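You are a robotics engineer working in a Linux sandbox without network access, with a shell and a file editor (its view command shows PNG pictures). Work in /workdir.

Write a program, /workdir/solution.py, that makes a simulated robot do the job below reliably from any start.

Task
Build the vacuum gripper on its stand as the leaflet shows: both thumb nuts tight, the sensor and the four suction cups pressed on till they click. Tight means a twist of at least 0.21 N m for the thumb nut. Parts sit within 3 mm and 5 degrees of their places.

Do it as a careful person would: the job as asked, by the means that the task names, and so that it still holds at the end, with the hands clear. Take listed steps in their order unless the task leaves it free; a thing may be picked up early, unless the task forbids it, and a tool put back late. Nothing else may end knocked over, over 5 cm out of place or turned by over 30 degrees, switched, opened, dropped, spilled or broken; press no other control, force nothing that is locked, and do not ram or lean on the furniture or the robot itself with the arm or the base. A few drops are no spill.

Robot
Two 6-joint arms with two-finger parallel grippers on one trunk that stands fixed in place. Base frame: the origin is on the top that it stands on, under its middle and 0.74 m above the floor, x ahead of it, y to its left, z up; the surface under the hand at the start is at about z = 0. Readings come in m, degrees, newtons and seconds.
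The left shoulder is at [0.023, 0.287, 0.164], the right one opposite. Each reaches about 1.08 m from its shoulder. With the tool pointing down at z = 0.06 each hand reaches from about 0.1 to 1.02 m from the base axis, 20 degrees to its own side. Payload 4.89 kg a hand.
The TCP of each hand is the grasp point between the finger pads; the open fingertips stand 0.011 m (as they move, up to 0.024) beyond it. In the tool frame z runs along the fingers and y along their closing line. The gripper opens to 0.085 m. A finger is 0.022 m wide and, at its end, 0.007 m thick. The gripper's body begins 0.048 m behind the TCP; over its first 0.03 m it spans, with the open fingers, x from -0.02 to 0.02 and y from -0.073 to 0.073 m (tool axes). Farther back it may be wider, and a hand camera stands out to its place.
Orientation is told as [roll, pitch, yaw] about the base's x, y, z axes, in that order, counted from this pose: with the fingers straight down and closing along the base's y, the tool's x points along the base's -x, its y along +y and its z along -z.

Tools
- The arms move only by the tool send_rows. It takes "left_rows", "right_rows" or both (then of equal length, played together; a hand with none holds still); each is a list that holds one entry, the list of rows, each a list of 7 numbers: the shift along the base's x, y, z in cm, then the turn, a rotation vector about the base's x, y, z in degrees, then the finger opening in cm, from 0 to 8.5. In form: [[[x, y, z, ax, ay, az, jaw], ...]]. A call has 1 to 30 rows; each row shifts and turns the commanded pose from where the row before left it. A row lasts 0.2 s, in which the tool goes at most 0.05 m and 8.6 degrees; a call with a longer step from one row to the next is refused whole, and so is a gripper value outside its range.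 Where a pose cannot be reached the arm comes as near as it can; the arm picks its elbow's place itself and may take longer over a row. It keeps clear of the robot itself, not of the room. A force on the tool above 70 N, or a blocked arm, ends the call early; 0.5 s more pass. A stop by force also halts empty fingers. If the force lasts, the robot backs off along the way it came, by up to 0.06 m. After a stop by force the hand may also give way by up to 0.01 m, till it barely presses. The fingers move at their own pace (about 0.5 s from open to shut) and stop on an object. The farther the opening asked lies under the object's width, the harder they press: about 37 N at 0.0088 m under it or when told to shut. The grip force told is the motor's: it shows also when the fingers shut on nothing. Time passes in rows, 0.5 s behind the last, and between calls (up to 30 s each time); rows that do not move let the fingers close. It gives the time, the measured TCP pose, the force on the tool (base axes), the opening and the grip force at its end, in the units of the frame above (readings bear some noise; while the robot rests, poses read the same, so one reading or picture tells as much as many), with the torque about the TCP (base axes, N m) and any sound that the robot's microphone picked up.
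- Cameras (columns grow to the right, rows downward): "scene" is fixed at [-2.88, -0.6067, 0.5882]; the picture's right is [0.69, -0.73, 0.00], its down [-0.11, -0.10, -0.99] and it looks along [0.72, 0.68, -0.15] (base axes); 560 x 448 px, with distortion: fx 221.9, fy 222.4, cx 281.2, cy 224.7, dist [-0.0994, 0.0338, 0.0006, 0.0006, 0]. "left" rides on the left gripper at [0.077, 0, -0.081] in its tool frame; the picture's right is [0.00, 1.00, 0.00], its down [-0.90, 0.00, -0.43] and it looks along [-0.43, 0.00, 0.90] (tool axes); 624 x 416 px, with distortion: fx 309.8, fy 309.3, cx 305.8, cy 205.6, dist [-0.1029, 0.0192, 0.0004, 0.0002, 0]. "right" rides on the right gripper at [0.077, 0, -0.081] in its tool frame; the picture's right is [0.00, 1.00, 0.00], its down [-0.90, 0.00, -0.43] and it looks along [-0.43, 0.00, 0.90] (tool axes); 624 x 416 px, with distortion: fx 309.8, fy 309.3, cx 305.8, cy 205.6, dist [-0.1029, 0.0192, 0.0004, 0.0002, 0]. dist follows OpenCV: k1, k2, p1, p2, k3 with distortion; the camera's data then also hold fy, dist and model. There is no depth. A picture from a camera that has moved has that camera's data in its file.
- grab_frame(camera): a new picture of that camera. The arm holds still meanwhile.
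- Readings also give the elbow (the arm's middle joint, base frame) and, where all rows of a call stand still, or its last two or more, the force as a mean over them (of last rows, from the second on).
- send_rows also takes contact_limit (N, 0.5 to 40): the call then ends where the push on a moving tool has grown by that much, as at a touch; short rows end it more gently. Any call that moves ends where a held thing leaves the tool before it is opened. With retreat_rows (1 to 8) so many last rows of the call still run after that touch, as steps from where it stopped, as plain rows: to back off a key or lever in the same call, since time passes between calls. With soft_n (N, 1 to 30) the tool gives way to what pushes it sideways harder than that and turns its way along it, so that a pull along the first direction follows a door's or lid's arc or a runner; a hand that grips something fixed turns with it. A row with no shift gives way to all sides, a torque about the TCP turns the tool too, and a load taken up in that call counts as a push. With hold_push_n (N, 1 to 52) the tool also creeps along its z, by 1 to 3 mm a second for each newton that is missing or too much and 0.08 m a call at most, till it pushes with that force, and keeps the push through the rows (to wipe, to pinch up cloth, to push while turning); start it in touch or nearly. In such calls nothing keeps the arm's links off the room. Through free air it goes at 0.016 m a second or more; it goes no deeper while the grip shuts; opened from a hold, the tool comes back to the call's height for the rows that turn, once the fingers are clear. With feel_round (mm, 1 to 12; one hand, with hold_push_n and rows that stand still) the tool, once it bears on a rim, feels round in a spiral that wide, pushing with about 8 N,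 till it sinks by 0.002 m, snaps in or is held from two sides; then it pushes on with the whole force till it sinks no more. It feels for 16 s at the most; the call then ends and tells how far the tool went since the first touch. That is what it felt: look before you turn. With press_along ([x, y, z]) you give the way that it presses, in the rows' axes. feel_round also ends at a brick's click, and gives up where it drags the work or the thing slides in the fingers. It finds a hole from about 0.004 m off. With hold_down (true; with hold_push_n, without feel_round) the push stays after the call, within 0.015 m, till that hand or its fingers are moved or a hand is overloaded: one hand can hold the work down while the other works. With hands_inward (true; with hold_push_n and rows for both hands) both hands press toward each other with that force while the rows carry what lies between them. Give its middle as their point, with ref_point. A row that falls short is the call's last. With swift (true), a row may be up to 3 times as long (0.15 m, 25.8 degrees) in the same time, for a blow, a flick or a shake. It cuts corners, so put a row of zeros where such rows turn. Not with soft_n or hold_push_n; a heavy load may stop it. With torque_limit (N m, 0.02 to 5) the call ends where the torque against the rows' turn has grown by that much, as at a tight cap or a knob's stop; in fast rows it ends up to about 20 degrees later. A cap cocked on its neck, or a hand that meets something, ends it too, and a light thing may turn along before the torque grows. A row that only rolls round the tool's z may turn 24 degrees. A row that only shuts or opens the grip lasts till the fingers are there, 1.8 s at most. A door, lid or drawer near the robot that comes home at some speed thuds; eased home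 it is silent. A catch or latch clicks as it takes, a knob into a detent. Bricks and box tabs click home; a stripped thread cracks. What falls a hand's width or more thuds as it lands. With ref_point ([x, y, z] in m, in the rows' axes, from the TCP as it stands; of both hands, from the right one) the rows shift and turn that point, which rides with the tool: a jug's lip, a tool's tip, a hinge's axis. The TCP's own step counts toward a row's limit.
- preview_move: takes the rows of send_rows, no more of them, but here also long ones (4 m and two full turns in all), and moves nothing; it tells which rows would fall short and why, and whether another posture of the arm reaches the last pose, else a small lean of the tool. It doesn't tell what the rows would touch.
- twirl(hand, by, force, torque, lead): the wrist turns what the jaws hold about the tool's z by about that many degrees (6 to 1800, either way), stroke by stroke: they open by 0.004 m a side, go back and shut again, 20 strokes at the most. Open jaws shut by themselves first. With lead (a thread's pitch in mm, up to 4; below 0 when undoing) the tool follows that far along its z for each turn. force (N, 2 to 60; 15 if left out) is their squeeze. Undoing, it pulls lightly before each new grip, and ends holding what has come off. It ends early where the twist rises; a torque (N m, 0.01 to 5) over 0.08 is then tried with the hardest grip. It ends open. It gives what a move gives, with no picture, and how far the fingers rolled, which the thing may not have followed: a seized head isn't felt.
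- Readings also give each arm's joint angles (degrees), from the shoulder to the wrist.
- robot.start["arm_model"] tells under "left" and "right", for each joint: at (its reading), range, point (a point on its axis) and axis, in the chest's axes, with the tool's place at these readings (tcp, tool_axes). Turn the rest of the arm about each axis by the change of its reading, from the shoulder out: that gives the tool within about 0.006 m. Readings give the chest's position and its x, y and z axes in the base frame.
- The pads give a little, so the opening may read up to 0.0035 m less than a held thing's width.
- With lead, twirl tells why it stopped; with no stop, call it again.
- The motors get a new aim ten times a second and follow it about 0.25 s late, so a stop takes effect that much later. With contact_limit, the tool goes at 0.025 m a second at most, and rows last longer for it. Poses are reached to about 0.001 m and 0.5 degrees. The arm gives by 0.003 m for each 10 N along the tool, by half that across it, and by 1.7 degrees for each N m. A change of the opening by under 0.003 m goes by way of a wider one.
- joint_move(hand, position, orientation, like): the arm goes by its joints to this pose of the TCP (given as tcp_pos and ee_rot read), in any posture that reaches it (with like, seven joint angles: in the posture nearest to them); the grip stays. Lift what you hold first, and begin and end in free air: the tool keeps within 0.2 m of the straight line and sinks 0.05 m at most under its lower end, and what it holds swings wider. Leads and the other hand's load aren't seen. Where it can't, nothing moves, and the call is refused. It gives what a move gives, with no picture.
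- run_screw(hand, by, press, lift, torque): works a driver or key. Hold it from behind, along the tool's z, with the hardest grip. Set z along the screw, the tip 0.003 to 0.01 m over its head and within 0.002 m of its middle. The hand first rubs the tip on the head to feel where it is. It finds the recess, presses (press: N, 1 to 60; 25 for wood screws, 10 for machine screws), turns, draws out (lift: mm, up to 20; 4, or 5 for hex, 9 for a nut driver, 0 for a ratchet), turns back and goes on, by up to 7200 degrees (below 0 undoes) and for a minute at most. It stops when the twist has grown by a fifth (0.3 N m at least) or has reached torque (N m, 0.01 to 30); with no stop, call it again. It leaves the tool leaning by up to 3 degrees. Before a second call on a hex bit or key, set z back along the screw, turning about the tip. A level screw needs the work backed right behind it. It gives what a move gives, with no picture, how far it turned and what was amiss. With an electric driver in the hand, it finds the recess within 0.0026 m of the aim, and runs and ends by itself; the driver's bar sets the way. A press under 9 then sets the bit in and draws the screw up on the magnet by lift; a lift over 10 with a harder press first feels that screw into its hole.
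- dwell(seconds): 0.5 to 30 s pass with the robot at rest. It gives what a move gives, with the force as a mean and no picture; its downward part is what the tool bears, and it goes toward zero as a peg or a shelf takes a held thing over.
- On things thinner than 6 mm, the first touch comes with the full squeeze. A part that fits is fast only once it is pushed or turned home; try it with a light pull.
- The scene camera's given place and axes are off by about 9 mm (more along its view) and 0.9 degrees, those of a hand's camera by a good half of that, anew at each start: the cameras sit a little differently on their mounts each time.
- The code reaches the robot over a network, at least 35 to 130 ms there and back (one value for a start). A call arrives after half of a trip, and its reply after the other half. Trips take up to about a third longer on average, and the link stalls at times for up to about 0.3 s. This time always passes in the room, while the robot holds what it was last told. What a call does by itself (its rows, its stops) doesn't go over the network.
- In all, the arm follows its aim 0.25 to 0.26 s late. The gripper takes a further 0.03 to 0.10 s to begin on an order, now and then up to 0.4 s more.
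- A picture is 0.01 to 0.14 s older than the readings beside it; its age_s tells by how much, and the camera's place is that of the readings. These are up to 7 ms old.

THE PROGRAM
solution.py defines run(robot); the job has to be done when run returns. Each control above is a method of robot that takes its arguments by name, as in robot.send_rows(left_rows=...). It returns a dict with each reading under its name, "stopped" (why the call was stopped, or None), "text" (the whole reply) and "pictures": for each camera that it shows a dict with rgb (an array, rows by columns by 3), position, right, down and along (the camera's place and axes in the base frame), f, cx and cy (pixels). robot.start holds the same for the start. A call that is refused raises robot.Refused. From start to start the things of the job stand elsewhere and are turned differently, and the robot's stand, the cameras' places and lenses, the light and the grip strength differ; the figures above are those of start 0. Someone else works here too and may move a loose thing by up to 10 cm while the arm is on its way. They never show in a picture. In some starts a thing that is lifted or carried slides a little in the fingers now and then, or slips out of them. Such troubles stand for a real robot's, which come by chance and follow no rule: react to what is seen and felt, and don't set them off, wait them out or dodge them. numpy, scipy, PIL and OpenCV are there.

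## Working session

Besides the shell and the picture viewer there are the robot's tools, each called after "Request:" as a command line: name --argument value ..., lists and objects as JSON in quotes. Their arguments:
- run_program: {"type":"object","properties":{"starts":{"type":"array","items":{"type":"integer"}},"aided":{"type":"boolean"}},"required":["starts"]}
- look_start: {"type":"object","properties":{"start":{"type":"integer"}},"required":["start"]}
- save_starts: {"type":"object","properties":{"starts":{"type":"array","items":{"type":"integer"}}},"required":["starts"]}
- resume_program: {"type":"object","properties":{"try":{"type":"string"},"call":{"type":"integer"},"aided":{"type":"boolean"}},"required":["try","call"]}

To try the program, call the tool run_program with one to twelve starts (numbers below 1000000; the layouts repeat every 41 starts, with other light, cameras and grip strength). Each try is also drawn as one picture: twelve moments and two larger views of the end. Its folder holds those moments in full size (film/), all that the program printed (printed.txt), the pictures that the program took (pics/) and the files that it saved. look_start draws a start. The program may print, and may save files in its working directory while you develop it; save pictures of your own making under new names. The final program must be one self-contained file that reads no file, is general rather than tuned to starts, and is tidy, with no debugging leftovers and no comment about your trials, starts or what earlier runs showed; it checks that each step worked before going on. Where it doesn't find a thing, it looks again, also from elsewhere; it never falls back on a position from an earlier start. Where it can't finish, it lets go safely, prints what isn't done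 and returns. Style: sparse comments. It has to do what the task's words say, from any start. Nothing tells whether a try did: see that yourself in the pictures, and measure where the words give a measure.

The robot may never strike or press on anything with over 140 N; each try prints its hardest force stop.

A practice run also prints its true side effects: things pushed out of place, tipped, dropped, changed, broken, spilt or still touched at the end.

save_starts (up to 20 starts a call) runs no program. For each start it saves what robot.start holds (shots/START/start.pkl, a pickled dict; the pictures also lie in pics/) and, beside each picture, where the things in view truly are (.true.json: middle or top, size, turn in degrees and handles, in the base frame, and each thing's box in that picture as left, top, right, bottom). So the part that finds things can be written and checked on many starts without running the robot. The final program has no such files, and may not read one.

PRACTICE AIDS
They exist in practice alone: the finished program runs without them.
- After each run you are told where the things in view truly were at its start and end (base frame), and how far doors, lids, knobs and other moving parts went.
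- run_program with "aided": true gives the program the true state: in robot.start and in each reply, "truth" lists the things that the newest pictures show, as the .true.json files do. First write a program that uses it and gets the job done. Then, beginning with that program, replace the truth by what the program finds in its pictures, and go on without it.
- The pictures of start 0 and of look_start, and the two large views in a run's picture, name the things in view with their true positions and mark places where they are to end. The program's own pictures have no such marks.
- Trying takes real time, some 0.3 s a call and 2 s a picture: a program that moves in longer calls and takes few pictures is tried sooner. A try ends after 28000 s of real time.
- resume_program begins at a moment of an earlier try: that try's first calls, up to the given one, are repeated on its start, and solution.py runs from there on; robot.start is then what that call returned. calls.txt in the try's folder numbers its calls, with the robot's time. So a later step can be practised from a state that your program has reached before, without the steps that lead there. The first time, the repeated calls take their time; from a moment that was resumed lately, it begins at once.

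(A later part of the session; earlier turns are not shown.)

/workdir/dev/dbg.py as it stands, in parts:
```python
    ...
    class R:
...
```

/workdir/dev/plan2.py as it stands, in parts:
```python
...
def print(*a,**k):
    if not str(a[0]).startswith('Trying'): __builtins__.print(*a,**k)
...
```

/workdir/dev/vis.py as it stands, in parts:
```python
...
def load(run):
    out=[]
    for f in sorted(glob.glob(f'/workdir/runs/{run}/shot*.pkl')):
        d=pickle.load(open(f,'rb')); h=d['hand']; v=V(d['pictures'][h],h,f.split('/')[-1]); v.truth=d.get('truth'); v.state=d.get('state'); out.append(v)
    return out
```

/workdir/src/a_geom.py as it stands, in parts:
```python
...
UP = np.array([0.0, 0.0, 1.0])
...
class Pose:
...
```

```bash
cd /workdir && sed -n 331,700p src/d_job.py
```

```text
        thing = self.let_go(hand, stance.pose @ load.pose, loose=True)
        if not rest.upright:
            self.search(kind, thing)

    def make_room(self):
        """Moves the parts away that lie on the stand or where the frame will cover them."""
        shadow = blocks_of("frame", self.shadow().pose) + blocks_of("stand", self.stand.pose)
        for _ in range(6):
            middles = {t: middle_of(t.kind, t.pose) for t in self.loose() if t.kind != "frame"}
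            inside = [t for t, (x, y, z) in middles.items() if (self.frame is None or z > DISC_TOP)
                      and block_distance(np.array([x, y, 0.01]), shadow) < SHAPES[t.kind].radius + 0.022]
            thing = next((t for t in inside if self.any_grasps(t)), None)
            if thing is None:
                return
            self.put_down(self.pick(thing, self.any_grasps))

    def fetch(self, kind, seat):
        """Gets a part into a hand that can set it on the seat."""
        def plan(thing):
            return self.grasps(thing, takers, self.blocks(thing))

        for _ in range(5):
            if not self.loose(kind):
                self.search(kind)
            self.make_room()
            parts = self.loose(kind)
            if not parts:
                raise Trouble(f"no loose {kind} is in sight")
            load = Thing(kind, grasp_of(kind, flat(0, 0)).inverse())
            takers = [hand for hand in HANDS if self.placings([hand], load, seat)]
            if not takers:
                raise Trouble(f"the place of the {kind} is out of reach")
            ready = [(stance.cost, part) for part in parts if part.pose.upright for stance in plan(part)]
            if ready:
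                return self.pick(min(ready, key=first)[1], plan)
            parts = [part for part in parts if self.any_grasps(part)] or parts
            hand = self.pick(parts[self.random.integers(len(parts))], self.any_grasps)
            if kind == "frame" and self.placings([hand], self.loads[hand], seat):
                return hand
            self.put_down(hand, takers)
        raise Trouble(f"the {kind} cannot be gripped as it is needed")


# ---------------------------------------------------------------- the job

NUT_TORQUE, NUT_LEAD = 0.3, 1.25
PRESS, TRIES = 18, 10


class Job(Handler):
    def bring(self, kind, seat, entry):
        """Holds a part just over the place where it enters; gives the hand and its pose with the part seated."""
        hand = self.fetch(kind, seat)
        load = self.loads[hand]
        stances = self.placings([hand], load, seat)
        if not stances:
            raise Trouble(f"no way to set the {kind} in its place")
        seated = stances[0].pose @ load.pose
        self.go(stances[0], 0.09)
        self.reach(hand, stances[0].pose.raised(entry + 0.025), rest=1)
        self.check_grip(hand)
        goal = (seated @ load.pose.inverse()).shifted(OFFSET(kind))
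        self.settle(hand, goal.raised(entry + 0.004))
        return hand, goal

    def over(self, hand, goal):
        LOG("  over", (goal.step_to(self.tool(hand)) * [1e3, 1e3, 1e3, 57, 57, 57]).round(1), self.state[hand + "_wrist_force"], self.state["stopped"], self.sounds[-1:])
        return self.tool(hand).p[2] - goal.p[2]

    def lower(self, hand, goal, force):
        """Goes down until the push has grown by the force; gives how high over the goal it ends."""
        self.shift(hand, goal.p[2] - 0.004 - self.tool(hand).p[2], 0.001, contact_limit=force)
        return self.over(hand, goal)

    def feel(self, hand, goal, force):
        """Feels round for the hole and pushes the part into it."""
        self.follow(hand, [], rest=3, hold_push_n=force, feel_round=4, press_along=[0, 0, -1])
        return self.over(hand, goal)

    def holds(self, hand):
        """Whether the held part resists a light pull."""
        self.follow(hand, [], rest=2)
        start = self.push(hand)
        stopped = self.shift(hand, 0.006, 0.0004, contact_limit=max(start, 0) + 2.5)
        LOG("  pull", start, self.push(hand), stopped)
        return bool(stopped)

    def mount_frame(self):
        seat = self.stand.pose.raised(DISC_TOP)
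        hand, goal = self.bring("frame", seat, STUD_TOP - DISC_TOP)
        for twist in (0, 0.025, -0.025):
            if twist:
                self.shift(hand, goal.p[2] + 0.029 - self.tool(hand).p[2], 0.004)
                self.settle(hand, goal.stepped(np.array([0, 0, 0.028, 0, 0, twist])))
            if self.lower(hand, goal, 8) < 0.003 or self.feel(hand, goal, 15) < 0.003:
                break
        else:
            raise Trouble("the frame did not go over the studs")
        self.frame = self.let_go(hand, seat, loose=False)

    def twirl(self, hand, goal, sign):
        """Turns a nut on (sign 1) or off (sign -1); tells whether it came tight."""
        for _ in range(4):
            stopped = self.call("twirl", hand=hand, by=1440 * sign, force=15, lead=NUT_LEAD * sign,
                                **({"torque": NUT_TORQUE} if sign > 0 else {}))
            LOG("twirl", stopped, self.state["fingers rolled"], self.width(hand))
            if stopped or not -0.003 < self.over(hand, goal) < 0.011:
                break
        return "torque" in (stopped or "")

    def screw_nut(self, x):
        seat = (self.stand.pose @ flat(x, 0)).raised(DISC_TOP + BAR_TOP)
        hand, goal = self.bring("nut", seat, STUD_TOP - DISC_TOP - BAR_TOP)
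        self.lower(hand, goal, 4)
        if not 0.004 < self.feel(hand, goal, 10) < 0.011:
            raise Trouble("the nut did not meet the stud")
        if not self.twirl(hand, goal, 1) or self.over(hand, goal) > 0.0025:
            self.twirl(hand, goal, -1)
            self.set_jaws(hand, 0)
            raise Trouble("the nut did not come tight on the frame")
        self.let_go(hand, seat, loose=False)

    def measure_frame(self):
        views = []
        for hand in self.nearest_hands(self.frame.pose.p):
            views = views or self.views_of(hand, self.frame.pose.p + BAR_TOP * UP, [(-50, 15, 0.26, 0), (50, 15, 0.26, 0)])
        if not views:
            raise Trouble("no free view of the frame")
        pose, support = refine(views, "frame", self.frame.pose, FLAT, (4, 2, 1.5))
        LOG("frame", self.frame.pose.step_to(pose), support)
        if support < 0.45:
            raise Trouble("the frame does not lie on the stand as it should")
        self.frame.pose, self.frame.score = pose, support

    def press_on(self, kind, seat, entry):
        hand, goal = self.bring(kind, seat, entry)
        self.sounds.clear()
        self.lower(hand, goal, 4)
        home = self.feel(hand, goal, PRESS) < 0.002
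        heard = " ".join(self.sounds)
        clicked = heard.rfind("snap") > heard.rfind("pop")
        if not (home and clicked):
            if not ((home or clicked) and self.holds(hand)):
                raise Trouble(f"the {kind} did not click home")
            self.lower(hand, goal, 10)
        self.let_go(hand, seat, loose=False)

    def press_sensor(self):
        if not self.frame.score:
            self.measure_frame()
        self.press_on("sensor", self.frame.pose.raised(BAR_TOP), SOCKET_TOP - BAR_TOP)

    def press_cup(self, number):
        """The barb nearest to an arm's base comes last, since its cup may stand in the shoulder's way."""
        seats = sorted((self.frame.pose @ flat(x, y, z=CUP_SEAT) for x, y in BARBS),
                       key=lambda seat: -min(apart(seat.p, arm.base) for arm in self.arms.values()))
        self.press_on("cup", seats[number], BARB_TOP - CUP_SEAT)

    def check_result(self):
        doubtful = [t for t in self.things if not t.loose and t.kind in SHAPES]
        for hand, yaw in product(self.nearest_hands(self.frame.pose.p), (0, 60, -60)):
            for view in self.views_of(hand, self.frame.pose.p + BARB_TOP * UP, [(yaw, 15, 0.3, 0)]):
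                fits = [(t, *locate(view, t.kind, t.pose, 0.005)) for t in doubtful]
                LOG("final", [(t.kind, round(1e3 * apart(pose.p, t.pose.p), 1), round(support, 2)) for t, pose, support in fits])
                doubtful = [t for t, pose, support in fits if support < 0.5 or apart(pose.p, t.pose.p) > 0.003]
            if not doubtful:
                return
        raise Trouble(f"the {doubtful[0].kind} is not seen in its place")

    def recover(self):
        """Lifts the hands from whatever they were at."""
        for hand in HANDS:
            with suppress(Trouble):
                self.follow(hand, [], rest=2)
            with suppress(Trouble):
                tool, load = self.tool(hand), self.loads[hand]
                lift = max(0.16 - tool.p[2], 0)
                if not load:
                    self.set_jaws(hand, min(max(self.width(hand) + 0.012, self.jaws[hand]), OPEN))
                    self.line(hand, tool.backed(lift), 0.005, contact_limit=25)
                elif self.shift(hand, lift, 0.005, contact_limit=25) and self.loads[hand]:
                    self.lost = self.let_go(hand, tool @ load.pose, loose=True)

    def regroup(self):
        """Empties the hands and finds what has been lost."""
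        for hand in HANDS:
            if self.loads[hand]:
                self.put_down(hand)
        if self.lost:
            self.search(self.lost.kind, self.lost)
            self.lost = None

    def attempt(self, step, *arguments):
        for tries_left in range(TRIES)[::-1]:
            try:
                self.regroup()
                return step(*arguments)
            except Trouble as trouble:
                LOG("TROUBLE", trouble)
                self.recover()
                if not tries_left:
                    raise
                print(f"Trying again: {trouble}.")

    def steps(self):
        return ([("finding the stand and the parts", self.survey), ("the frame", self.mount_frame)]
                + [(f"thumb nut {i}", self.screw_nut, x) for i, x in enumerate((-STUD_X, STUD_X), 1)]
                + [("the sensor", self.press_sensor)]
                + [(f"suction cup {i + 1}", self.press_cup, i) for i in range(len(BARBS))]
                + [("the last look", self.check_result)])

    def stand_back(self):
        for hand in HANDS:
            with suppress(Trouble):
                if self.loads[hand]:
                    self.put_down(hand)
        self.recover()


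def run(robot):
    job = Job(robot)
    steps = job.steps()
    steps = RESUME(job, steps)
    try:
        while steps:
            CHECKPOINT(job, steps)
            job.attempt(*steps[0][1:])
            steps.pop(0)
        print("The vacuum gripper is built.")
    except Trouble as trouble:
        print(f"Stopped: {trouble}. Not done: {', '.join(step[0] for step in steps)}.")
    job.stand_back()
```

```bash
cd /workdir && ls dev runs && cat dev/dbg.py dev/mk.sh dev/res.py dev/lg.sh dev/lib.py dev/x_slip.py dev/x_nonut.py dev/plan2.py
```

```text
dev:
am.py
ba1.py
base.py
cal0.pkl
col.py
dbg.py
edge.py
lay.py
lg.sh
lib.py
m1.py
m2.py
m3.py
m4.py
m5.py
m6.py
mk.sh
mock.py
mont.py
plan.py
plan2.py
res.py
t1.py
t10.py
t11.py
t12.py
t2.py
t3.py
t4.py
t5.py
t6.py
t7.py
t8.py
t9.py
vis.py
x.py
x_desc.py
x_drop.py
x_nonut.py
x_self.py
x_slip.py

runs:
002_start1
003_start0
004_start0
005_start0
006_start0
007_start0
008_start0
009_start0
010_start1
010_start10
010_start11
010_start12
010_start2
010_start3
010_start4
010_start5
010_start6
010_start7
010_start8
010_start9
011_start0
012_start0
013_start0
014_start0
015_start0
016_start0
017_start0
018_start0
019_start0
020_start0
020_start1
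020_start2
020_start3
021_start0
021_start1
021_start2
021_start3
022_start5
022_start6
022_start7
022_start9
023_start0
023_start1
023_start4
023_start8
024_start0
024_start1
024_start4
024_start8


import pickle
np.set_printoptions(precision=4, suppress=True, linewidth=200)
_log = open('log.txt', 'w')
_n = [0, 0]
def LOG(*a): print(f'[{_n[0]}]', *a, file=_log, flush=True)
def OFFSET(kind): return np.zeros(3)
_call, _look = Cell.call, Cell.look
def call(self, control, **k):
    _n[0] += 1
    try:
        return _call(self, control, **k)
    finally:
        if self.state.get('heard') or (self.state['stopped'] and 'contact_limit' not in k and control != 'twirl'):
            LOG('  !', self.state.get('heard'), self.state['stopped'])
def look(self, hand, *a, **k):
    grab = self.robot.grab_frame
    got = {}
    class R:
        Refused = self.robot.Refused
        def grab_frame(_, **kk):
            got.update(grab(**kk)); return got
    real, self.robot = self.robot, R()
    try: v = _look(self, hand, *a, **k)
    finally: self.robot = real
    _n[0] += 1
    pic = {k: x for k, x in got['pictures'][hand].items() if k != 'rgb'}
    pickle.dump(dict(pic=pic, hand=hand, mount=self.mounts[hand].copy(), truth=got.get('truth'),
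                     state={k: x for k, x in self.state.items() if k not in ('pictures', 'truth')},
                     load=self.loads[hand] and (self.loads[hand].kind, self.loads[hand].pose.p, self.loads[hand].pose.R)),
                open(f'v{_n[0]:03d}.pkl', 'wb'))
    return v
Cell.call, Cell.look = call, look
_expect = Cell.expect
def expect(self, hand, goal, stopped):
    try: _expect(self, hand, goal, stopped)
    except Trouble:
        LOG('  miss', (self.tool(hand).step_to(goal) * [1e3, 1e3, 1e3, 57, 57, 57]).round(1), goal.p, self.state[hand + '_joint angles'], self.state[self.other(hand) + '_joint angles'], self.state[hand + '_wrist_force'],
            [l for l in self.state['text'].split('\n') if not l.startswith(('left_', 'right_', 'chest', 'time'))]); raise
Cell.expect = expect

import io, base64
def _dump(job, left):
    d = {k: v for k, v in job.__dict__.items() if k not in ('robot', 'state', 'arms', 'random', 'first_sight')}
    d['bare'] = np.packbits(job.bare)
    def enc(o):
        if isinstance(o, Pose): return ('Pose', o.p, o.R)
        if isinstance(o, Thing): return ('Thing', id(o), {k: enc(v) for k, v in o.__dict__.items()})
        if isinstance(o, dict): return {k: enc(v) for k, v in o.items()}
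        if isinstance(o, list): return [enc(v) for v in o]
        if isinstance(o, tuple): return ('tuple', [enc(v) for v in o])
        return o
    pickle.dump((enc(d), left), open(f'cp{_n[0]:03d}.pkl', 'wb'))
_left = [0]
def CHECKPOINT(job, steps):
    _left[0] = len(steps)
    LOG('STEP', steps[0][0], job.state['time_s'], [(t.kind[0], *(100 * t.pose.p[:2]).round().astype(int).tolist()) for t in job.things if t.loose])
    _dump(job, len(steps))
_recover = Job.recover
def recover(self):
    _dump(self, _left[0]); _recover(self)
Job.recover = recover
def RESUME(job, steps): return steps
_run = run
def run(robot):
    try: _run(robot)
    except Exception as e:
        import traceback; LOG('CRASH', traceback.format_exc()); print('CRASH', repr(e))
cd /workdir; cat src/*.py dev/dbg.py "$@" > solution.py; python3 -m py_compile solution.py && wc -l solution.py
import sys,base64,zlib
# res.py cpfile -> dev/_res.py
b=base64.b64encode(zlib.compress(open(sys.argv[1],'rb').read())).decode()
open('/workdir/dev/_res.py','w').write(open('/workdir/dev/am.py').read()+f"""
import zlib
_CP='{b}'
def restore(job):
    d,left=pickle.loads(zlib.decompress(base64.b64decode(_CP))); seen={{}}
    def dec(o):
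        if isinstance(o,tuple):
            if o[0]=='Pose': return Pose(o[1],o[2])
            if o[0]=='tuple': return tuple(dec(v) for v in o[1])
            if o[1] not in seen:
                t=Thing(None,None); t.__dict__.update(dec(o[2])); seen[o[1]]=t
            return seen[o[1]]
        if isinstance(o,dict): return {{k:dec(v) for k,v in o.items()}}
        if isinstance(o,list): return [dec(v) for v in o]
        return o
    d=dec(d); d['bare']=np.unpackbits(d['bare'])[:job.bare.size].reshape(job.bare.shape).astype(bool)
    job.__dict__.update(d); return left
def RESUME(job,steps): return steps[-restore(job):]
_init=Job.__init__
def init(self,robot):
    robot.start['arm_model']=ARM_MODEL
    self.robot=robot; pics=robot.start.get('pictures')
    robot.start['pictures']={{h:dict(position=[0,0,0],right=[1,0,0],down=[0,1,0],along=[0,0,1]) for h in HANDS}}
    _init(self,robot)
Job.__init__=init
""")
sed -E 's/stopped in row ([0-9]+).*as far along as the tool got/ROW\1/; s/stopped in row 3 \([a-z]+ hand\): //; s/it sank and bears again.*measured one/SANK/; s/; the commanded pose is now the measured one//; s/  +/ /g; s/\[ /[/g' "$@" | grep -v '! None SANK\|calibrated\|measure.*True' | cut -c1-${W:-200}
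import pickle,glob,json,time
exec(open('/workdir/src/a_geom.py').read()+open('/workdir/src/b_vision.py').read())
np.set_printoptions(precision=4,suppress=True,linewidth=200)
S0=pickle.load(open('/workdir/shots/0/start.pkl','rb'))
ARMS={h:Arm(h,S0) for h in HANDS}
def jq(st,h): return np.radians(np.delete(st[h+'_joint angles'],2))
def rballs(st):
    b=[ARMS[h].balls(jq(st,h),gripper_balls(max(st[h+'_gripper_width'],0))) for h in HANDS]
    return np.vstack([x[0][0] for x in b]+[MAST[:,:3]]),np.concatenate([x[1] for x in b]+[MAST[:,3]])
def loadv(run,mounts=None):
    mounts=mounts or {h:np.zeros(6) for h in HANDS}; out=[]
    for f in sorted(glob.glob(f'/workdir/runs/{run}/shot*.pkl')):
        d=pickle.load(open(f,'rb')); h=d['hand']; v=View(d['pictures'][h],mounts[h],rballs(d['state'])); v.hand=h; v.truth=d.get('truth'); v.state=d['state']; out.append(v)
    return out
def paint(v):
    im=v.rgb.astype(np.uint8).copy(); c=v.colours
    o=np.zeros_like(im)
    for n,col in(('table',(60,90,120)),('grey',(150,150,150)),('paper',(255,255,255)),('green',(0,255,0)),('orange',(255,160,0)),('red',(255,0,0)),('blue',(0,0,255))): o[c[n]>0.5]=col
    o[c['clear']<0.5]=im[c['clear']<0.5]//2+np.array([60,0,60],np.uint8)
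    return o[...,::-1].copy()
def draw(v,kind,pose,half=40,sc=5):
    X,px,_=v.edge_lines(kind,pose); c=px.mean(0)
    M=np.array([[sc,0,-sc*(c[0]-half)],[0,sc,-sc*(c[1]-half)]]); im=cv2.warpAffine(v.rgb[...,::-1].astype(np.uint8),M,(int(2*half*sc),)*2,flags=cv2.INTER_CUBIC)
    for q in px: cv2.circle(im,tuple(np.round(M@[*q,1]).astype(int).tolist()),1,(255,0,255),-1)
    return im[::-1,::-1].copy()
def sheet(ims,cols,f='/workdir/pics/m.png'):
    ims=list(ims); ims+=[np.zeros_like(ims[0])]*(-len(ims)%cols)
    cv2.imwrite(f,np.vstack([np.hstack(ims[i:i+cols]) for i in range(0,len(ims),cols)]))
def loadr(run,ns=None):
    out=[]
    pics=sorted((p for p in glob.glob(f'/workdir/runs/{run}/pics/*.png') if '/000_' not in p),key=lambda p:int(p.split('/')[-1].split('_')[0])); fs=sorted(glob.glob(f'/workdir/runs/{run}/v*.pkl'))
    for f,png in zip(fs,pics[-len(fs):]):
        n=int(f[-7:-4])
        if ns is not None and n not in ns: continue
        d=pickle.load(open(f,'rb')); h=d['hand']
        pic=dict(d['pic'],rgb=cv2.imread(png)[...,::-1])
        v=View(pic,d['mount'],rballs(d['state'])); v.hand=h; v.truth=d['truth']; v.state=d['state']; v.n=n; v.load=d['load'] and (d['load'][0],Pose(*d['load'][1:]))
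        v.tool=Pose(v.state[h+'_tcp_pos'],Rotation.from_euler('xyz',v.state[h+'_ee_rot'],degrees=True).as_matrix()@tool_rotation(0)); out.append(v)
    return out

_follow, _lal, _bring = Cell.follow, Job.look_at_load, Job.bring
DROP = dict(armed=False, rows=None, rng=None, done=set(), kinds=('nut', 'sensor', 'cup'))
def follow(self, hand, poses, jaw=None, rest=0, **o):
    n = DROP['rows']
    if n is not None and self.loads[hand] and len(poses) > 2 and not o:
        if n < len(poses) - 1:
            DROP['rows'] = None; load = self.loads[hand]
            steps = [a.step_to(b) for a, b in zip([self.tool(hand)] + poses, poses[:n + 2])] + [np.zeros(6)] * 4
            w = 100 * (span(load.kind, load.pose) + 0.016)
            rows = [[*map(float, np.r_[100 * s[:3], np.degrees(s[3:])]), w if n <= i < n + 4 else 0] for i, s in enumerate(steps)]
            for i in range(0, len(rows), 30): self.call('send_rows', **{hand + '_rows': [rows[i:i + 30]]})
            LOG('DROP', load.kind, self.tool(hand).p)
            return _follow(self, hand, [], rest=3)
        DROP['rows'] -= len(poses)
    return _follow(self, hand, poses, jaw, rest, **o)
def lal(self, hand):
    if DROP['armed']:
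        DROP['armed'] = False
        DROP['rng'] = DROP['rng'] or np.random.default_rng(int(1e5 * abs(self.mounts['left']).sum()))
        DROP['rows'] = int(DROP['rng'].integers(3, 20))
    else: DROP['rows'] = None
    return _lal(self, hand)
def bring(self, kind, seat, entry):
    key = (kind, *seat.p.round(2))
    if key not in DROP['done'] and kind in DROP['kinds']: DROP['done'].add(key); DROP['armed'] = True
    return _bring(self, kind, seat, entry)
Cell.follow, Job.look_at_load, Job.bring = follow, lal, bring
_examine = Job.examine
def examine(self, kind, point, former=None):
    r = _examine(self, kind, point, former)
    T = pickle.load(open(f'v{_n[0]:03d}.pkl', 'rb'))['truth'] or [] if r[0] else []
    LOG('   truth', [(t['centre'], t['tilt'], t['yaw']) for t in T if kind in t['name'] and 'rest' not in t['name'] and apart(t['centre'], point) < 0.2])
    return r
Job.examine = examine

def screw_nut(self, x):
    seat = (self.stand.pose @ flat(x, 0)).raised(DISC_TOP + BAR_TOP)
    hand, goal = self.bring("nut", seat, STUD_TOP - DISC_TOP - BAR_TOP)
    self.lower(hand, goal, 4); self.feel(hand, goal, 10)
    LOG('twirl', self.call("twirl", hand=hand, by=360, force=15, lead=NUT_LEAD, torque=NUT_TORQUE))
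    self.let_go(hand, seat.raised(0.007), loose=False)
Job.screw_nut = screw_nut
exec(open('/workdir/dev/plan.py').read().split("if __name__")[0])
TRIES=2
def print(*a,**k):
    if not str(a[0]).startswith('Trying'): __builtins__.print(*a,**k)
def case(seed):
    r=np.random.default_rng(seed); T=truth(int(r.integers(0,13))); j=MJ(Mock()); j.setup(T)
    j.things=[t for t in j.things if t.kind!='frame']; j.frame=Thing('frame',j.stand.pose.raised(DISC_TOP),1,False)
    j.things=[t for t in j.things if not t.loose or block_distance(t.pose.p+0.01*UP,blocks_of('frame',j.stand.pose))>0.045]+[j.frame]
    k=r.choice(['nut','sensor','cup']); j.things=[t for t in j.things if t.kind!=k]
    tilt=r.choice(SHAPES[k].tilts[1:]) if k!='sensor' else 90
    while True:
        xy=j.stand.pose.p[:2]+r.normal(0,[0.12,0.2]); P=flat(0,0,r.uniform(0,6.3))@tipped(np.radians(tilt)); P=laid(k,P.shifted(np.r_[xy,0]-middle_of(k,P)))
        if block_distance(points_of(k,P),j.blocks()[1:]).min()>0 and 0.08<xy[0]<0.6 and abs(xy[1])<0.65 and min(apart(xy,a.base) for a in j.arms.values())>0.12 and np.hypot(*xy)>0.09: break
    j.things.append(Thing(k,P,2)); seat={'nut':(j.stand.pose@flat(0.05,0)).raised(0.062),'sensor':j.frame.pose.raised(0.016),'cup':j.frame.pose@flat(0.105,-0.0525,z=0.022)}[k]
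    t0=time.time(); res='ok'; nv=len(j.views_of(j.nearest_hands(xy)[0],middle_of(k,P),SEARCH_SHOTS,j.blocks(j.things[-1])[2:]))
    try: j.attempt(j.bring,k,seat,0.012)
    except Trouble as e: res='FAIL'
    print(seed,k,tilt,'rel',(100*(xy-j.stand.pose.p[:2])).round(),'gap',round(100*block_distance(points_of(k,P),[b for t in j.things if not t.loose for b in blocks_of(t.kind,t.pose)]+j.furniture).min(),1),res,'views',nv,'picks',j.picks,'cpu',round(time.time()-t0),sorted(set(j.tr)),flush=True); return j
if __name__=='__main__':
  for s in range(int(sys.argv[1]),int(sys.argv[2])): case(s)
```

```bash
cd /workdir && W=170 sh dev/lg.sh runs/024_start8/log.txt | tail -n 130
```

```text
[62] picked nut left 0.0302 0.03 0
[68] put nut 0 0 [0.456 -0.278 0. ] -0.0 ROW24
[77] picked frame left 0.0341 0.034 0
[82] grip frame 0.0 0.69
[85] over [1. -0.4 0. 0.2 0. 0. ] [0.3, -0.3, -5.0] ROW3 ['']
[87] STEP thumb nut 1 161.1 [('c', 14, -13), ('c', 14, -29), ('c', 42, -20), ('s', 30, -30), ('n', 44, -10), ('c', 31, -44), ('n', 46, -28)]
[97] picked nut right 0.0296 0.029 0
[100] ! thud None
[100] DROP nut [0.393 -0.2089 0.1645]
[101] TROUBLE the nut slipped out of the fingers
[119] examine nut [0.393 -0.2089 0.0095] 4 [0.397 -0.2939 0.0095] 0 0 0.66 True
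[119] truth [([0.397, -0.295, 0.01], 0, -14.0), ([0.437, -0.104, 0.01], 0, 177.0)]
[126] picked nut right 0.03 0.029 0
[131] grip nut 0.0 0.83
[138] over [0.2 -0.6 7.7 -0.2 -0.3 -0.2] [-1.1, -0.1, -0.2] ROW6 ['']
[139] over [0.2 -0.9 7.4 0.6 -0.1 -0.1] [0.0, 0.1, -0.5] SANK ['']
[140] twirl None
[142] STEP thumb nut 2 271.5 [('c', 14, -13), ('c', 14, -29), ('s', 30, -30), ('c', 31, -44), ('n', 40, -29), ('c', 48, -16)]
[149] picked nut right 0.0296 0.03 0
[151] DROP nut [0.3975 -0.2937 0.1487]
[152] TROUBLE the nut slipped out of the fingers
[170] examine nut [0.3975 -0.2937 0.0095] 4 [0.4375 -0.3 0.0095] 180 33 0.67 True
[170] truth [([0.437, -0.301, 0.01], 180, -173.0), ([0.295, -0.15, 0.078], 0, -123.0)]
[177] picked nut right 0.03 0.029 29
[183] put nut 90 61 [0.488 -0.374 0. ] -0.2 ROW23
[197] examine nut [0.488 -0.374 0.0147] 4 [0.4783 -0.37 0.0148] 90 76 0.66 True
[197] truth [([0.478, -0.37, 0.015], 90, -15.0)]
[199] measure nut [0.476 -0.3792 0.0148] [0.476 -0.3792 0.0148] -0.01 False
[199] TROUBLE the nut does not lie as it did
[217] examine nut [0.4783 -0.37 0.0148] 4 [0.4783 -0.37 0.0148] 90 72 0.66 True
[217] truth [([0.478, -0.37, 0.015], 90, -15.0)]
[224] picked nut right 0.0289 0.03 45
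[230] put nut 0 45 [0.488 -0.278 0. ] 0.8 ROW22
[239] picked nut right 0.0299 0.029 0
[244] grip nut 0.0 0.82
[247] over [0.3 0.2 7.7 0.1 0.1 -0.1] [-0.2, -0.7, -0.1] ROW5 ['']
[248] over [0.2 -0.1 7.5 0.7 -0.1 0.1] [-0.2, -0.1, 0.2] SANK ['']
[249] twirl None
[251] STEP the sensor 464.6 [('c', 14, -13), ('c', 14, -29), ('s', 30, -30), ('c', 31, -44), ('c', 48, -16)]
[257] frame [0.0008 -0.0002 0. 0. 0. 0.0026] 0.787109375
[264] picked sensor right 0.025 0.025 0
[268] ! thud None
[268] DROP sensor [0.2962 -0.1004 0.1688]
[269] TROUBLE the sensor slipped out of the fingers
[287] examine sensor [0.2962 -0.1004 0.079 ] 4 [0.2955 -0.0997 0.081 ] 0 0 0.82 True
[287] truth [([0.296, -0.1, 0.082], 0, -30.0)]
[294] picked sensor right 0.0246 0.025 0
[300] put sensor 0 0 [0.424 -0.086 0. ] 1.0 ROW23
[309] picked sensor right 0.0248 0.025 0
[314] grip sensor 0.0 0.81
[321] over [0.6 -0.5 1.1 -0.3 0.1 0.1] [-0.3, 1.2, 0.9] ROW19 ['']
[322] over [-0.3 -2.1 1.1 0.5 -0.7 0.7] [0.3, 1.2, 0.4] SANK ['']
[324] pull 0.3 -0.5 None
[324] TROUBLE the sensor did not click home
[333] put sensor 0 0 [0.424 -0.086 0. ] -0.2 ROW24
[342] picked sensor right 0.0246 0.025 0
[347] grip sensor 0.0 0.75
[351] ! snap ROW18
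[351] over [-0.5 -0.2 0.4 -0.1 -0.2 0.2] [-0.8, -0.3, -1.4] ROW18 ['snap']
[352] over [-0.5 1.3 0.1 -0.2 0.2 0.2] [-0.4, -0.5, 1.4] SANK ['']
[354] STEP suction cup 1 636.8 [('c', 14, -13), ('c', 14, -29), ('c', 31, -44), ('c', 48, -16)]
[356] measure cup [0.4795 -0.1586 0. ] [0.4697 -0.1615 0. ] 0.23 False
[356] TROUBLE the cup does not lie as it did
[374] examine cup [0.4795 -0.1603 0.021 ] 4 [0.4792 -0.162 0.02 ] 64 38 0.99 True
[374] truth [([0.48, -0.162, 0.021], 63, 126.0)]
[383] picked cup left 0.045 0.046 0
[385] ! None stopped in row 6 (left hand): the held thing left the tool
[385] TROUBLE the cup slipped out of the fingers
[405] examine cup [0.1465 -0.1251 0.021 ] 4 [0.2262 -0.1528 0.0205] 180 37 0.94 True
[405] truth [([0.222, -0.153, 0.025], 168, 100.0), ([0.146, -0.284, 0.021], 0, -140.0)]
[414] picked cup right 0.0444 0.045 0
[419] grip cup 0.0 0.9
[423] ! snap ROW19
[423] over [0.5 -0.6 0. -0. -0. 0.2] [0.4, 0.0, 0.0] ROW19 ['snap']
[424] over [1.4 -0.8 -1.8 0.1 1.5 1.3] [0.3, 0.1, 2.6] SANK ['']
[426] STEP suction cup 2 772.4 [('c', 14, -29), ('c', 46, -17), ('c', 23, -15)]
[433] picked cup right 0.0453 0.046 33
[436] ! thud None
[436] DROP cup [0.4685 -0.2614 0.1403]
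[437] TROUBLE the cup slipped out of the fingers
[455] examine cup [0.4685 -0.2614 0.021 ] 4 [0.3752 -0.2121 0.02 ] 64 176 0.89 True
[455] truth [([0.48, -0.162, 0.021], 63, 126.0), ([0.375, -0.212, 0.021], 62, -171.0)]
[462] picked cup right 0.0452 0.046 33
[464] ! None stopped in row 6 (right hand): the held thing left the tool
[464] TROUBLE the cup slipped out of the fingers
[482] examine cup [0.4332 -0.2161 0.021 ] 4 [0.4082 -0.2261 0.02 ] 64 21 1.0 True
[482] truth [([0.48, -0.162, 0.021], 63, 126.0), ([0.409, -0.226, 0.021], 63, -125.0)]
[489] picked cup right 0.0458 0.046 20
[492] ! None stopped in row 19 (right hand): the held thing left the tool
[492] TROUBLE the cup slipped out of the fingers
[510] examine cup [0.4512 -0.0465 0.021 ] 4 [0.3779 -0.0778 0.0205] 180 67 0.99 True
[510] truth [([0.379, -0.078, 0.021], 180, 131.0), ([0.348, 0.005, 0.089], 0, -150.0), ([0.409, -0.226, 0.021], 63, -125.0)]
[517] picked cup right 0.042 0.045 29
[523] put cup 90 61 [0.424 -0.054 0. ] -0.6 ROW24
[537] examine cup [0.424 -0.054 0.0227] 4 [0.427 -0.043 0.02 ] 64 -103 0.99 True
[537] truth [([0.427, -0.043, 0.021], 63, -32.0), ([0.348, 0.005, 0.089], 0, -150.0), ([0.409, -0.226, 0.021], 63, -125.0)]
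[544] picked cup right 0.0443 0.046 20
[546] ! None stopped in row 6 (right hand): the held thing left the tool
[546] TROUBLE the cup slipped out of the fingers
[564] examine cup [0.455 -0.2069 0.021 ] 4 [0.4443 -0.2226 0.021 ] 0 0 0.97 True
[564] truth [([0.427, -0.043, 0.021], 63, -32.0), ([0.445, -0.222, 0.021], 0, -136.0)]
[571] picked cup right 0.0451 0.045 0
[576] grip cup 0.0 0.89
[583] ! snap ROW18
[583] over [-0.4 0.1 0.2 -0.2 0.1 -0.2] [0.2, 0.0, 0.0] ROW18 ['snap']
[584] over [-2.8 0.7 -1.8 -0.4 -0.6 2.8] [4.9, -2.8, 7.4] None ['']
[586] STEP suction cup 3 1034.5 [('c', 23, -15), ('c', 43, -2)]
[593] picked cup right 0.0451 0.046 20
[598] DROP cup [0.4263 -0.0514 0.0769]
[599] TROUBLE the cup slipped out of the fingers
[617] examine cup [0.4263 -0.0514 0.021 ] 4 [0.4703 -0.0067 0.0207] 84 42 0.99 True
[617] truth [([0.471, -0.007, 0.022], 86, -51.0), ([0.345, 0.007, 0.089], 0, -149.0), ([0.241, 0.005, 0.089], 0, -55.0)]
[624] picked cup right 0.0447 0.046 33
[630] put cup 0 51 [0.488 0.042 0. ] 1.2 ROW22
[641] picked cup left 0.0449 0.045 0
[646] grip cup 0.0 0.88
[653] ! snap ROW20
[653] over [-0.3 0.5 -0.4 -0.3 0.1 -0.1] [0.8, 1.5, -1.1] ROW20 ['snap']
[654] over [4.9 -1.6 -6.3 -1.4 4.7 0.5] [-1.5, 0.5, 2.5] SANK ['']
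[656] STEP suction cup 4 1162.0 [('c', 23, -15)]
[656] TROUBLE the cup cannot be reached
[662] TROUBLE the cup cannot be reached
[668] TROUBLE the cup cannot be reached
[674] TROUBLE the cup cannot be reached
[680] TROUBLE the cup cannot be reached
[686] TROUBLE the cup cannot be reached
[692] TROUBLE the cup cannot be reached
[698] TROUBLE the cup cannot be reached
[704] TROUBLE the cup cannot be reached
[710] TROUBLE the cup cannot be reached
```

```bash
cd /workdir && cat > dev/t13.py <<'E'
exec(open('/workdir/dev/lib.py').read())
ims=[]
for run in ('024_start8','024_start4','024_start1','024_start0'):
  for f in sorted(glob.glob(f'runs/{run}/v*.pkl')):
    d=pickle.load(open(f,'rb'))
    if d['load'] and d['load'][0]=='cup':
        P=Pose(*d['load'][1:]); h=d['hand']
        print(f[5:], 'lip in tool',(1e3*P(0.0415*UP)).round(1),'axis',P.R[:,2].round(2),'w',d['state'][h+'_gripper_width'])
E
python3 dev/t13.py; for r in 0 1 4; do echo == $r; W=120 sh dev/lg.sh runs/024_start$r/log.txt | grep -E "picked cup|DROP cup|left the tool|put cup|examine cup"; done
```

```text
024_start8/v384.pkl lip in tool [-0.1 -0.1 -6. ] axis [ 0. -0. -1.] w 0.045
024_start8/v415.pkl lip in tool [ 0.4 -0.1 -6.5] axis [ 0. -0. -1.] w 0.0444
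024_start8/v419.pkl lip in tool [ 0.4 -0.1 -6.5] axis [ 0. -0. -1.] w 0.0444
024_start8/v434.pkl lip in tool [ 6.3  0.1 -5.2] axis [ 0.54  0.   -0.84] w 0.0453
024_start8/v463.pkl lip in tool [ 9.  -0.1  7.4] axis [ 0.99 -0.    0.12] w 0.0452
024_start8/v490.pkl lip in tool [-7.9  0.1 -0.6] axis [-0.69  0.   -0.72] w 0.0458
024_start8/v518.pkl lip in tool [13.4  0.1 26. ] axis [0.49 0.   0.87] w 0.042
024_start8/v521.pkl lip in tool [13.4  0.1 26. ] axis [0.49 0.   0.87] w 0.042
024_start8/v545.pkl lip in tool [-8.3 -0.1 -0.3] axis [-0.69 -0.   -0.72] w 0.0443
024_start8/v572.pkl lip in tool [-0.7  0.1 -6.9] axis [ 0.01  0.   -1.  ] w 0.0451
024_start8/v576.pkl lip in tool [-0.7  0.1 -6.9] axis [ 0.01  0.   -1.  ] w 0.0444
024_start8/v594.pkl lip in tool [ 7.4  0.1 -1.2] axis [ 0.7   0.   -0.71] w 0.0451
024_start8/v597.pkl lip in tool [ 7.4  0.1 -1.2] axis [ 0.7   0.   -0.71] w 0.0451
024_start8/v625.pkl lip in tool [-10.6   0.1   0.8] axis [-0.78  0.   -0.63] w 0.0447
024_start8/v628.pkl lip in tool [-10.6   0.1   0.8] axis [-0.78  0.   -0.63] w 0.0444
024_start8/v642.pkl lip in tool [-1.2  0.1 -7.1] axis [ 0.  0. -1.] w 0.0449
024_start8/v646.pkl lip in tool [-1.2  0.1 -7.1] axis [ 0.  0. -1.] w 0.0449
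024_start4/v061.pkl lip in tool [-1.5 -0.1 -5.3] axis [-0.01 -0.   -1.  ] w 0.0449
024_start4/v064.pkl lip in tool [-1.5 -0.1 -5.3] axis [-0.01 -0.   -1.  ] w 0.0449
024_start4/v077.pkl lip in tool [ 1.9  0.2 -8.3] axis [-0.01  0.01 -1.  ] w 0.0452
024_start4/v080.pkl lip in tool [ 1.9  0.2 -8.3] axis [-0.01  0.01 -1.  ] w 0.0452
024_start4/v308.pkl lip in tool [ 0.5  0.  -6.8] axis [ 0.  0. -1.] w 0.0436
024_start4/v339.pkl lip in tool [ 0.1  0.1 -7. ] axis [ 0.  0. -1.] w 0.0444
024_start4/v343.pkl lip in tool [ 0.1  0.1 -7. ] axis [ 0.  0. -1.] w 0.0444
024_start4/v360.pkl lip in tool [ 0.3 -0.1 -5.3] axis [ 0. -0. -1.] w 0.0444
024_start4/v364.pkl lip in tool [ 0.3 -0.1 -5.3] axis [ 0. -0. -1.] w 0.0444
024_start4/v378.pkl lip in tool [12.8  0.1 26.9] axis [0.48 0.   0.88] w 0.0429
024_start4/v407.pkl lip in tool [12.3 -0.2 29.1] axis [ 0.49 -0.    0.87] w 0.0425
024_start4/v410.pkl lip in tool [12.3 -0.2 29.1] axis [ 0.49 -0.    0.87] w 0.0425
024_start4/v435.pkl lip in tool [ 8.2 -0.1 -3. ] axis [ 0.7  -0.   -0.71] w 0.0448
024_start4/v438.pkl lip in tool [ 8.2 -0.1 -3. ] axis [ 0.7  -0.   -0.71] w 0.0448
024_start4/v450.pkl lip in tool [-0.5 -0.2 -7.4] axis [-0.   -0.01 -1.  ] w 0.0454
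024_start4/v454.pkl lip in tool [-0.5 -0.2 -7.4] axis [-0.   -0.01 -1.  ] w 0.0454
024_start4/v468.pkl lip in tool [-8.3 -0.2 -2.5] axis [-0.69 -0.   -0.72] w 0.0443
024_start4/v497.pkl lip in tool [-15.8  -0.2  23.6] axis [-0.71 -0.    0.71] w 0.0423
024_start4/v500.pkl lip in tool [-15.8  -0.2  23.6] axis [-0.71 -0.    0.71] w 0.0423
024_start4/v524.pkl lip in tool [-7.7 -0.1 -0.9] axis [-0.69 -0.   -0.72] w 0.0451
024_start4/v527.pkl lip in tool [-7.7 -0.1 -0.9] axis [-0.69 -0.   -0.72] w 0.0451
024_start4/v539.pkl lip in tool [-0.8  0.1 -7.2] axis [-0.01  0.   -1.  ] w 0.0446
024_start4/v543.pkl lip in tool [-0.8  0.1 -7.2] axis [-0.01  0.   -1.  ] w 0.0446
024_start1/v289.pkl lip in tool [ 0.4  0.1 -5.6] axis [-0.  0. -1.] w 0.045
024_start0/v065.pkl lip in tool [ 1.1 -0.1 -7. ] axis [ 0. -0. -1.] w 0.045
024_start0/v068.pkl lip in tool [ 1.1 -0.1 -7. ] axis [ 0. -0. -1.] w 0.045
024_start0/v081.pkl lip in tool [ 0.4  0.1 -5.2] axis [-0.  0. -1.] w 0.0448
024_start0/v084.pkl lip in tool [ 0.4  0.1 -5.2] axis [-0.  0. -1.] w 0.0448
== 0
[64] picked cup right 0.045 0.045 0
[70] put cup 0 0 [0.2 -0.054 0. ] 0.1 ROW24
[80] picked cup left 0.0448 0.045 0
[86] put cup 0 0 [0.392 -0.022 0. ] -0.4 ROW24
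== 1
[288] picked cup right 0.045 0.046 0
[292] DROP cup [0.3478 -0.1042 0.1755]
[313] examine cup [0.3399 -0.0279 0.053 ] 4 [0.3462 -0.1052 0.083 ] 0 0 0.91 True
[335] examine cup [0.3497 -0.1035 0.088 ] 4 [0.3467 -0.1035 0.083 ] 0 0 0.91 True
[357] examine cup [0.3491 -0.1057 0.088 ] 4 [0.3461 -0.1044 0.083 ] 0 0 0.92 True
[381] examine cup [0.3491 -0.1062 0.088 ] 4 [0.3465 -0.1045 0.083 ] 0 0 0.92 True
[405] examine cup [0.3475 -0.101 0.088 ] 4 [0.3465 -0.104 0.083 ] 0 0 0.91 True
[429] examine cup [0.3495 -0.1041 0.088 ] 4 [0.3465 -0.1047 0.083 ] 0 0 0.93 True
[453] examine cup [0.3443 -0.1021 0.088 ] 4 [0.3466 -0.1037 0.083 ] 0 0 0.91 True
[473] examine cup [0.3466 -0.1037 0.088 ] 4 [0.3466 -0.1037 0.083 ] 0 0 0.91 True
[495] examine cup [0.3451 -0.1047 0.088 ] 4 [0.3467 -0.1047 0.083 ] 0 0 0.91 True
== 4
[60] picked cup left 0.0449 0.046 0
[66] put cup 0 0 [0.488 0.234 0. ] -0.2 ROW23
[76] picked cup right 0.0452 0.046 0
[82] put cup 0 0 [0.296 -0.214 0. ] -0.1 ROW24
[307] picked cup left 0.0436 0.046 0
[310] DROP cup [0.406 -0.0304 0.1875]
[329] examine cup [0.406 -0.0304 0.021 ] 4 [0.46 -0.0527 0.0205] 180 23 0.97 True
[338] picked cup right 0.0444 0.046 0
[359] picked cup left 0.0444 0.045 0
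[377] picked cup right 0.0429 0.045 29
[379] DROP cup [0.4086 -0.0463 0.1188]
[398] examine cup [0.4086 -0.0463 0.021 ] 4 [0.4319 -0.0323 0.0205] 180 -6 1.0 True
[406] picked cup left 0.0425 0.046 29
[412] put cup 90 61 [0.424 0.202 0. ] 0.5 ROW23
[426] examine cup [0.424 0.202 0.0228] 4 [0.426 0.2127 0.02 ] 64 -108 0.99 True
[434] picked cup right 0.0448 0.045 45
[440] put cup 0 45 [0.264 -0.214 0. ] -0.0 ROW23
[449] picked cup right 0.0454 0.046 0
[467] picked cup left 0.0443 0.046 20
[470] DROP cup [0.3868 0.2758 0.117 ]
[489] examine cup [0.3868 0.2758 0.021 ] 4 [0.2968 0.2245 0.0205] 180 37 0.99 True
[496] picked cup left 0.0423 0.045 45
[502] put cup 90 45 [0.392 0.234 0. ] -0.9 ROW24
[516] examine cup [0.392 0.234 0.0227] 4 [0.3907 0.2437 0.02 ] 64 -88 0.99 True
[523] picked cup left 0.0451 0.046 20
[529] put cup 0 44 [0.392 0.202 0. ] -0.3 ROW24
[538] picked cup left 0.0446 0.046 0
```

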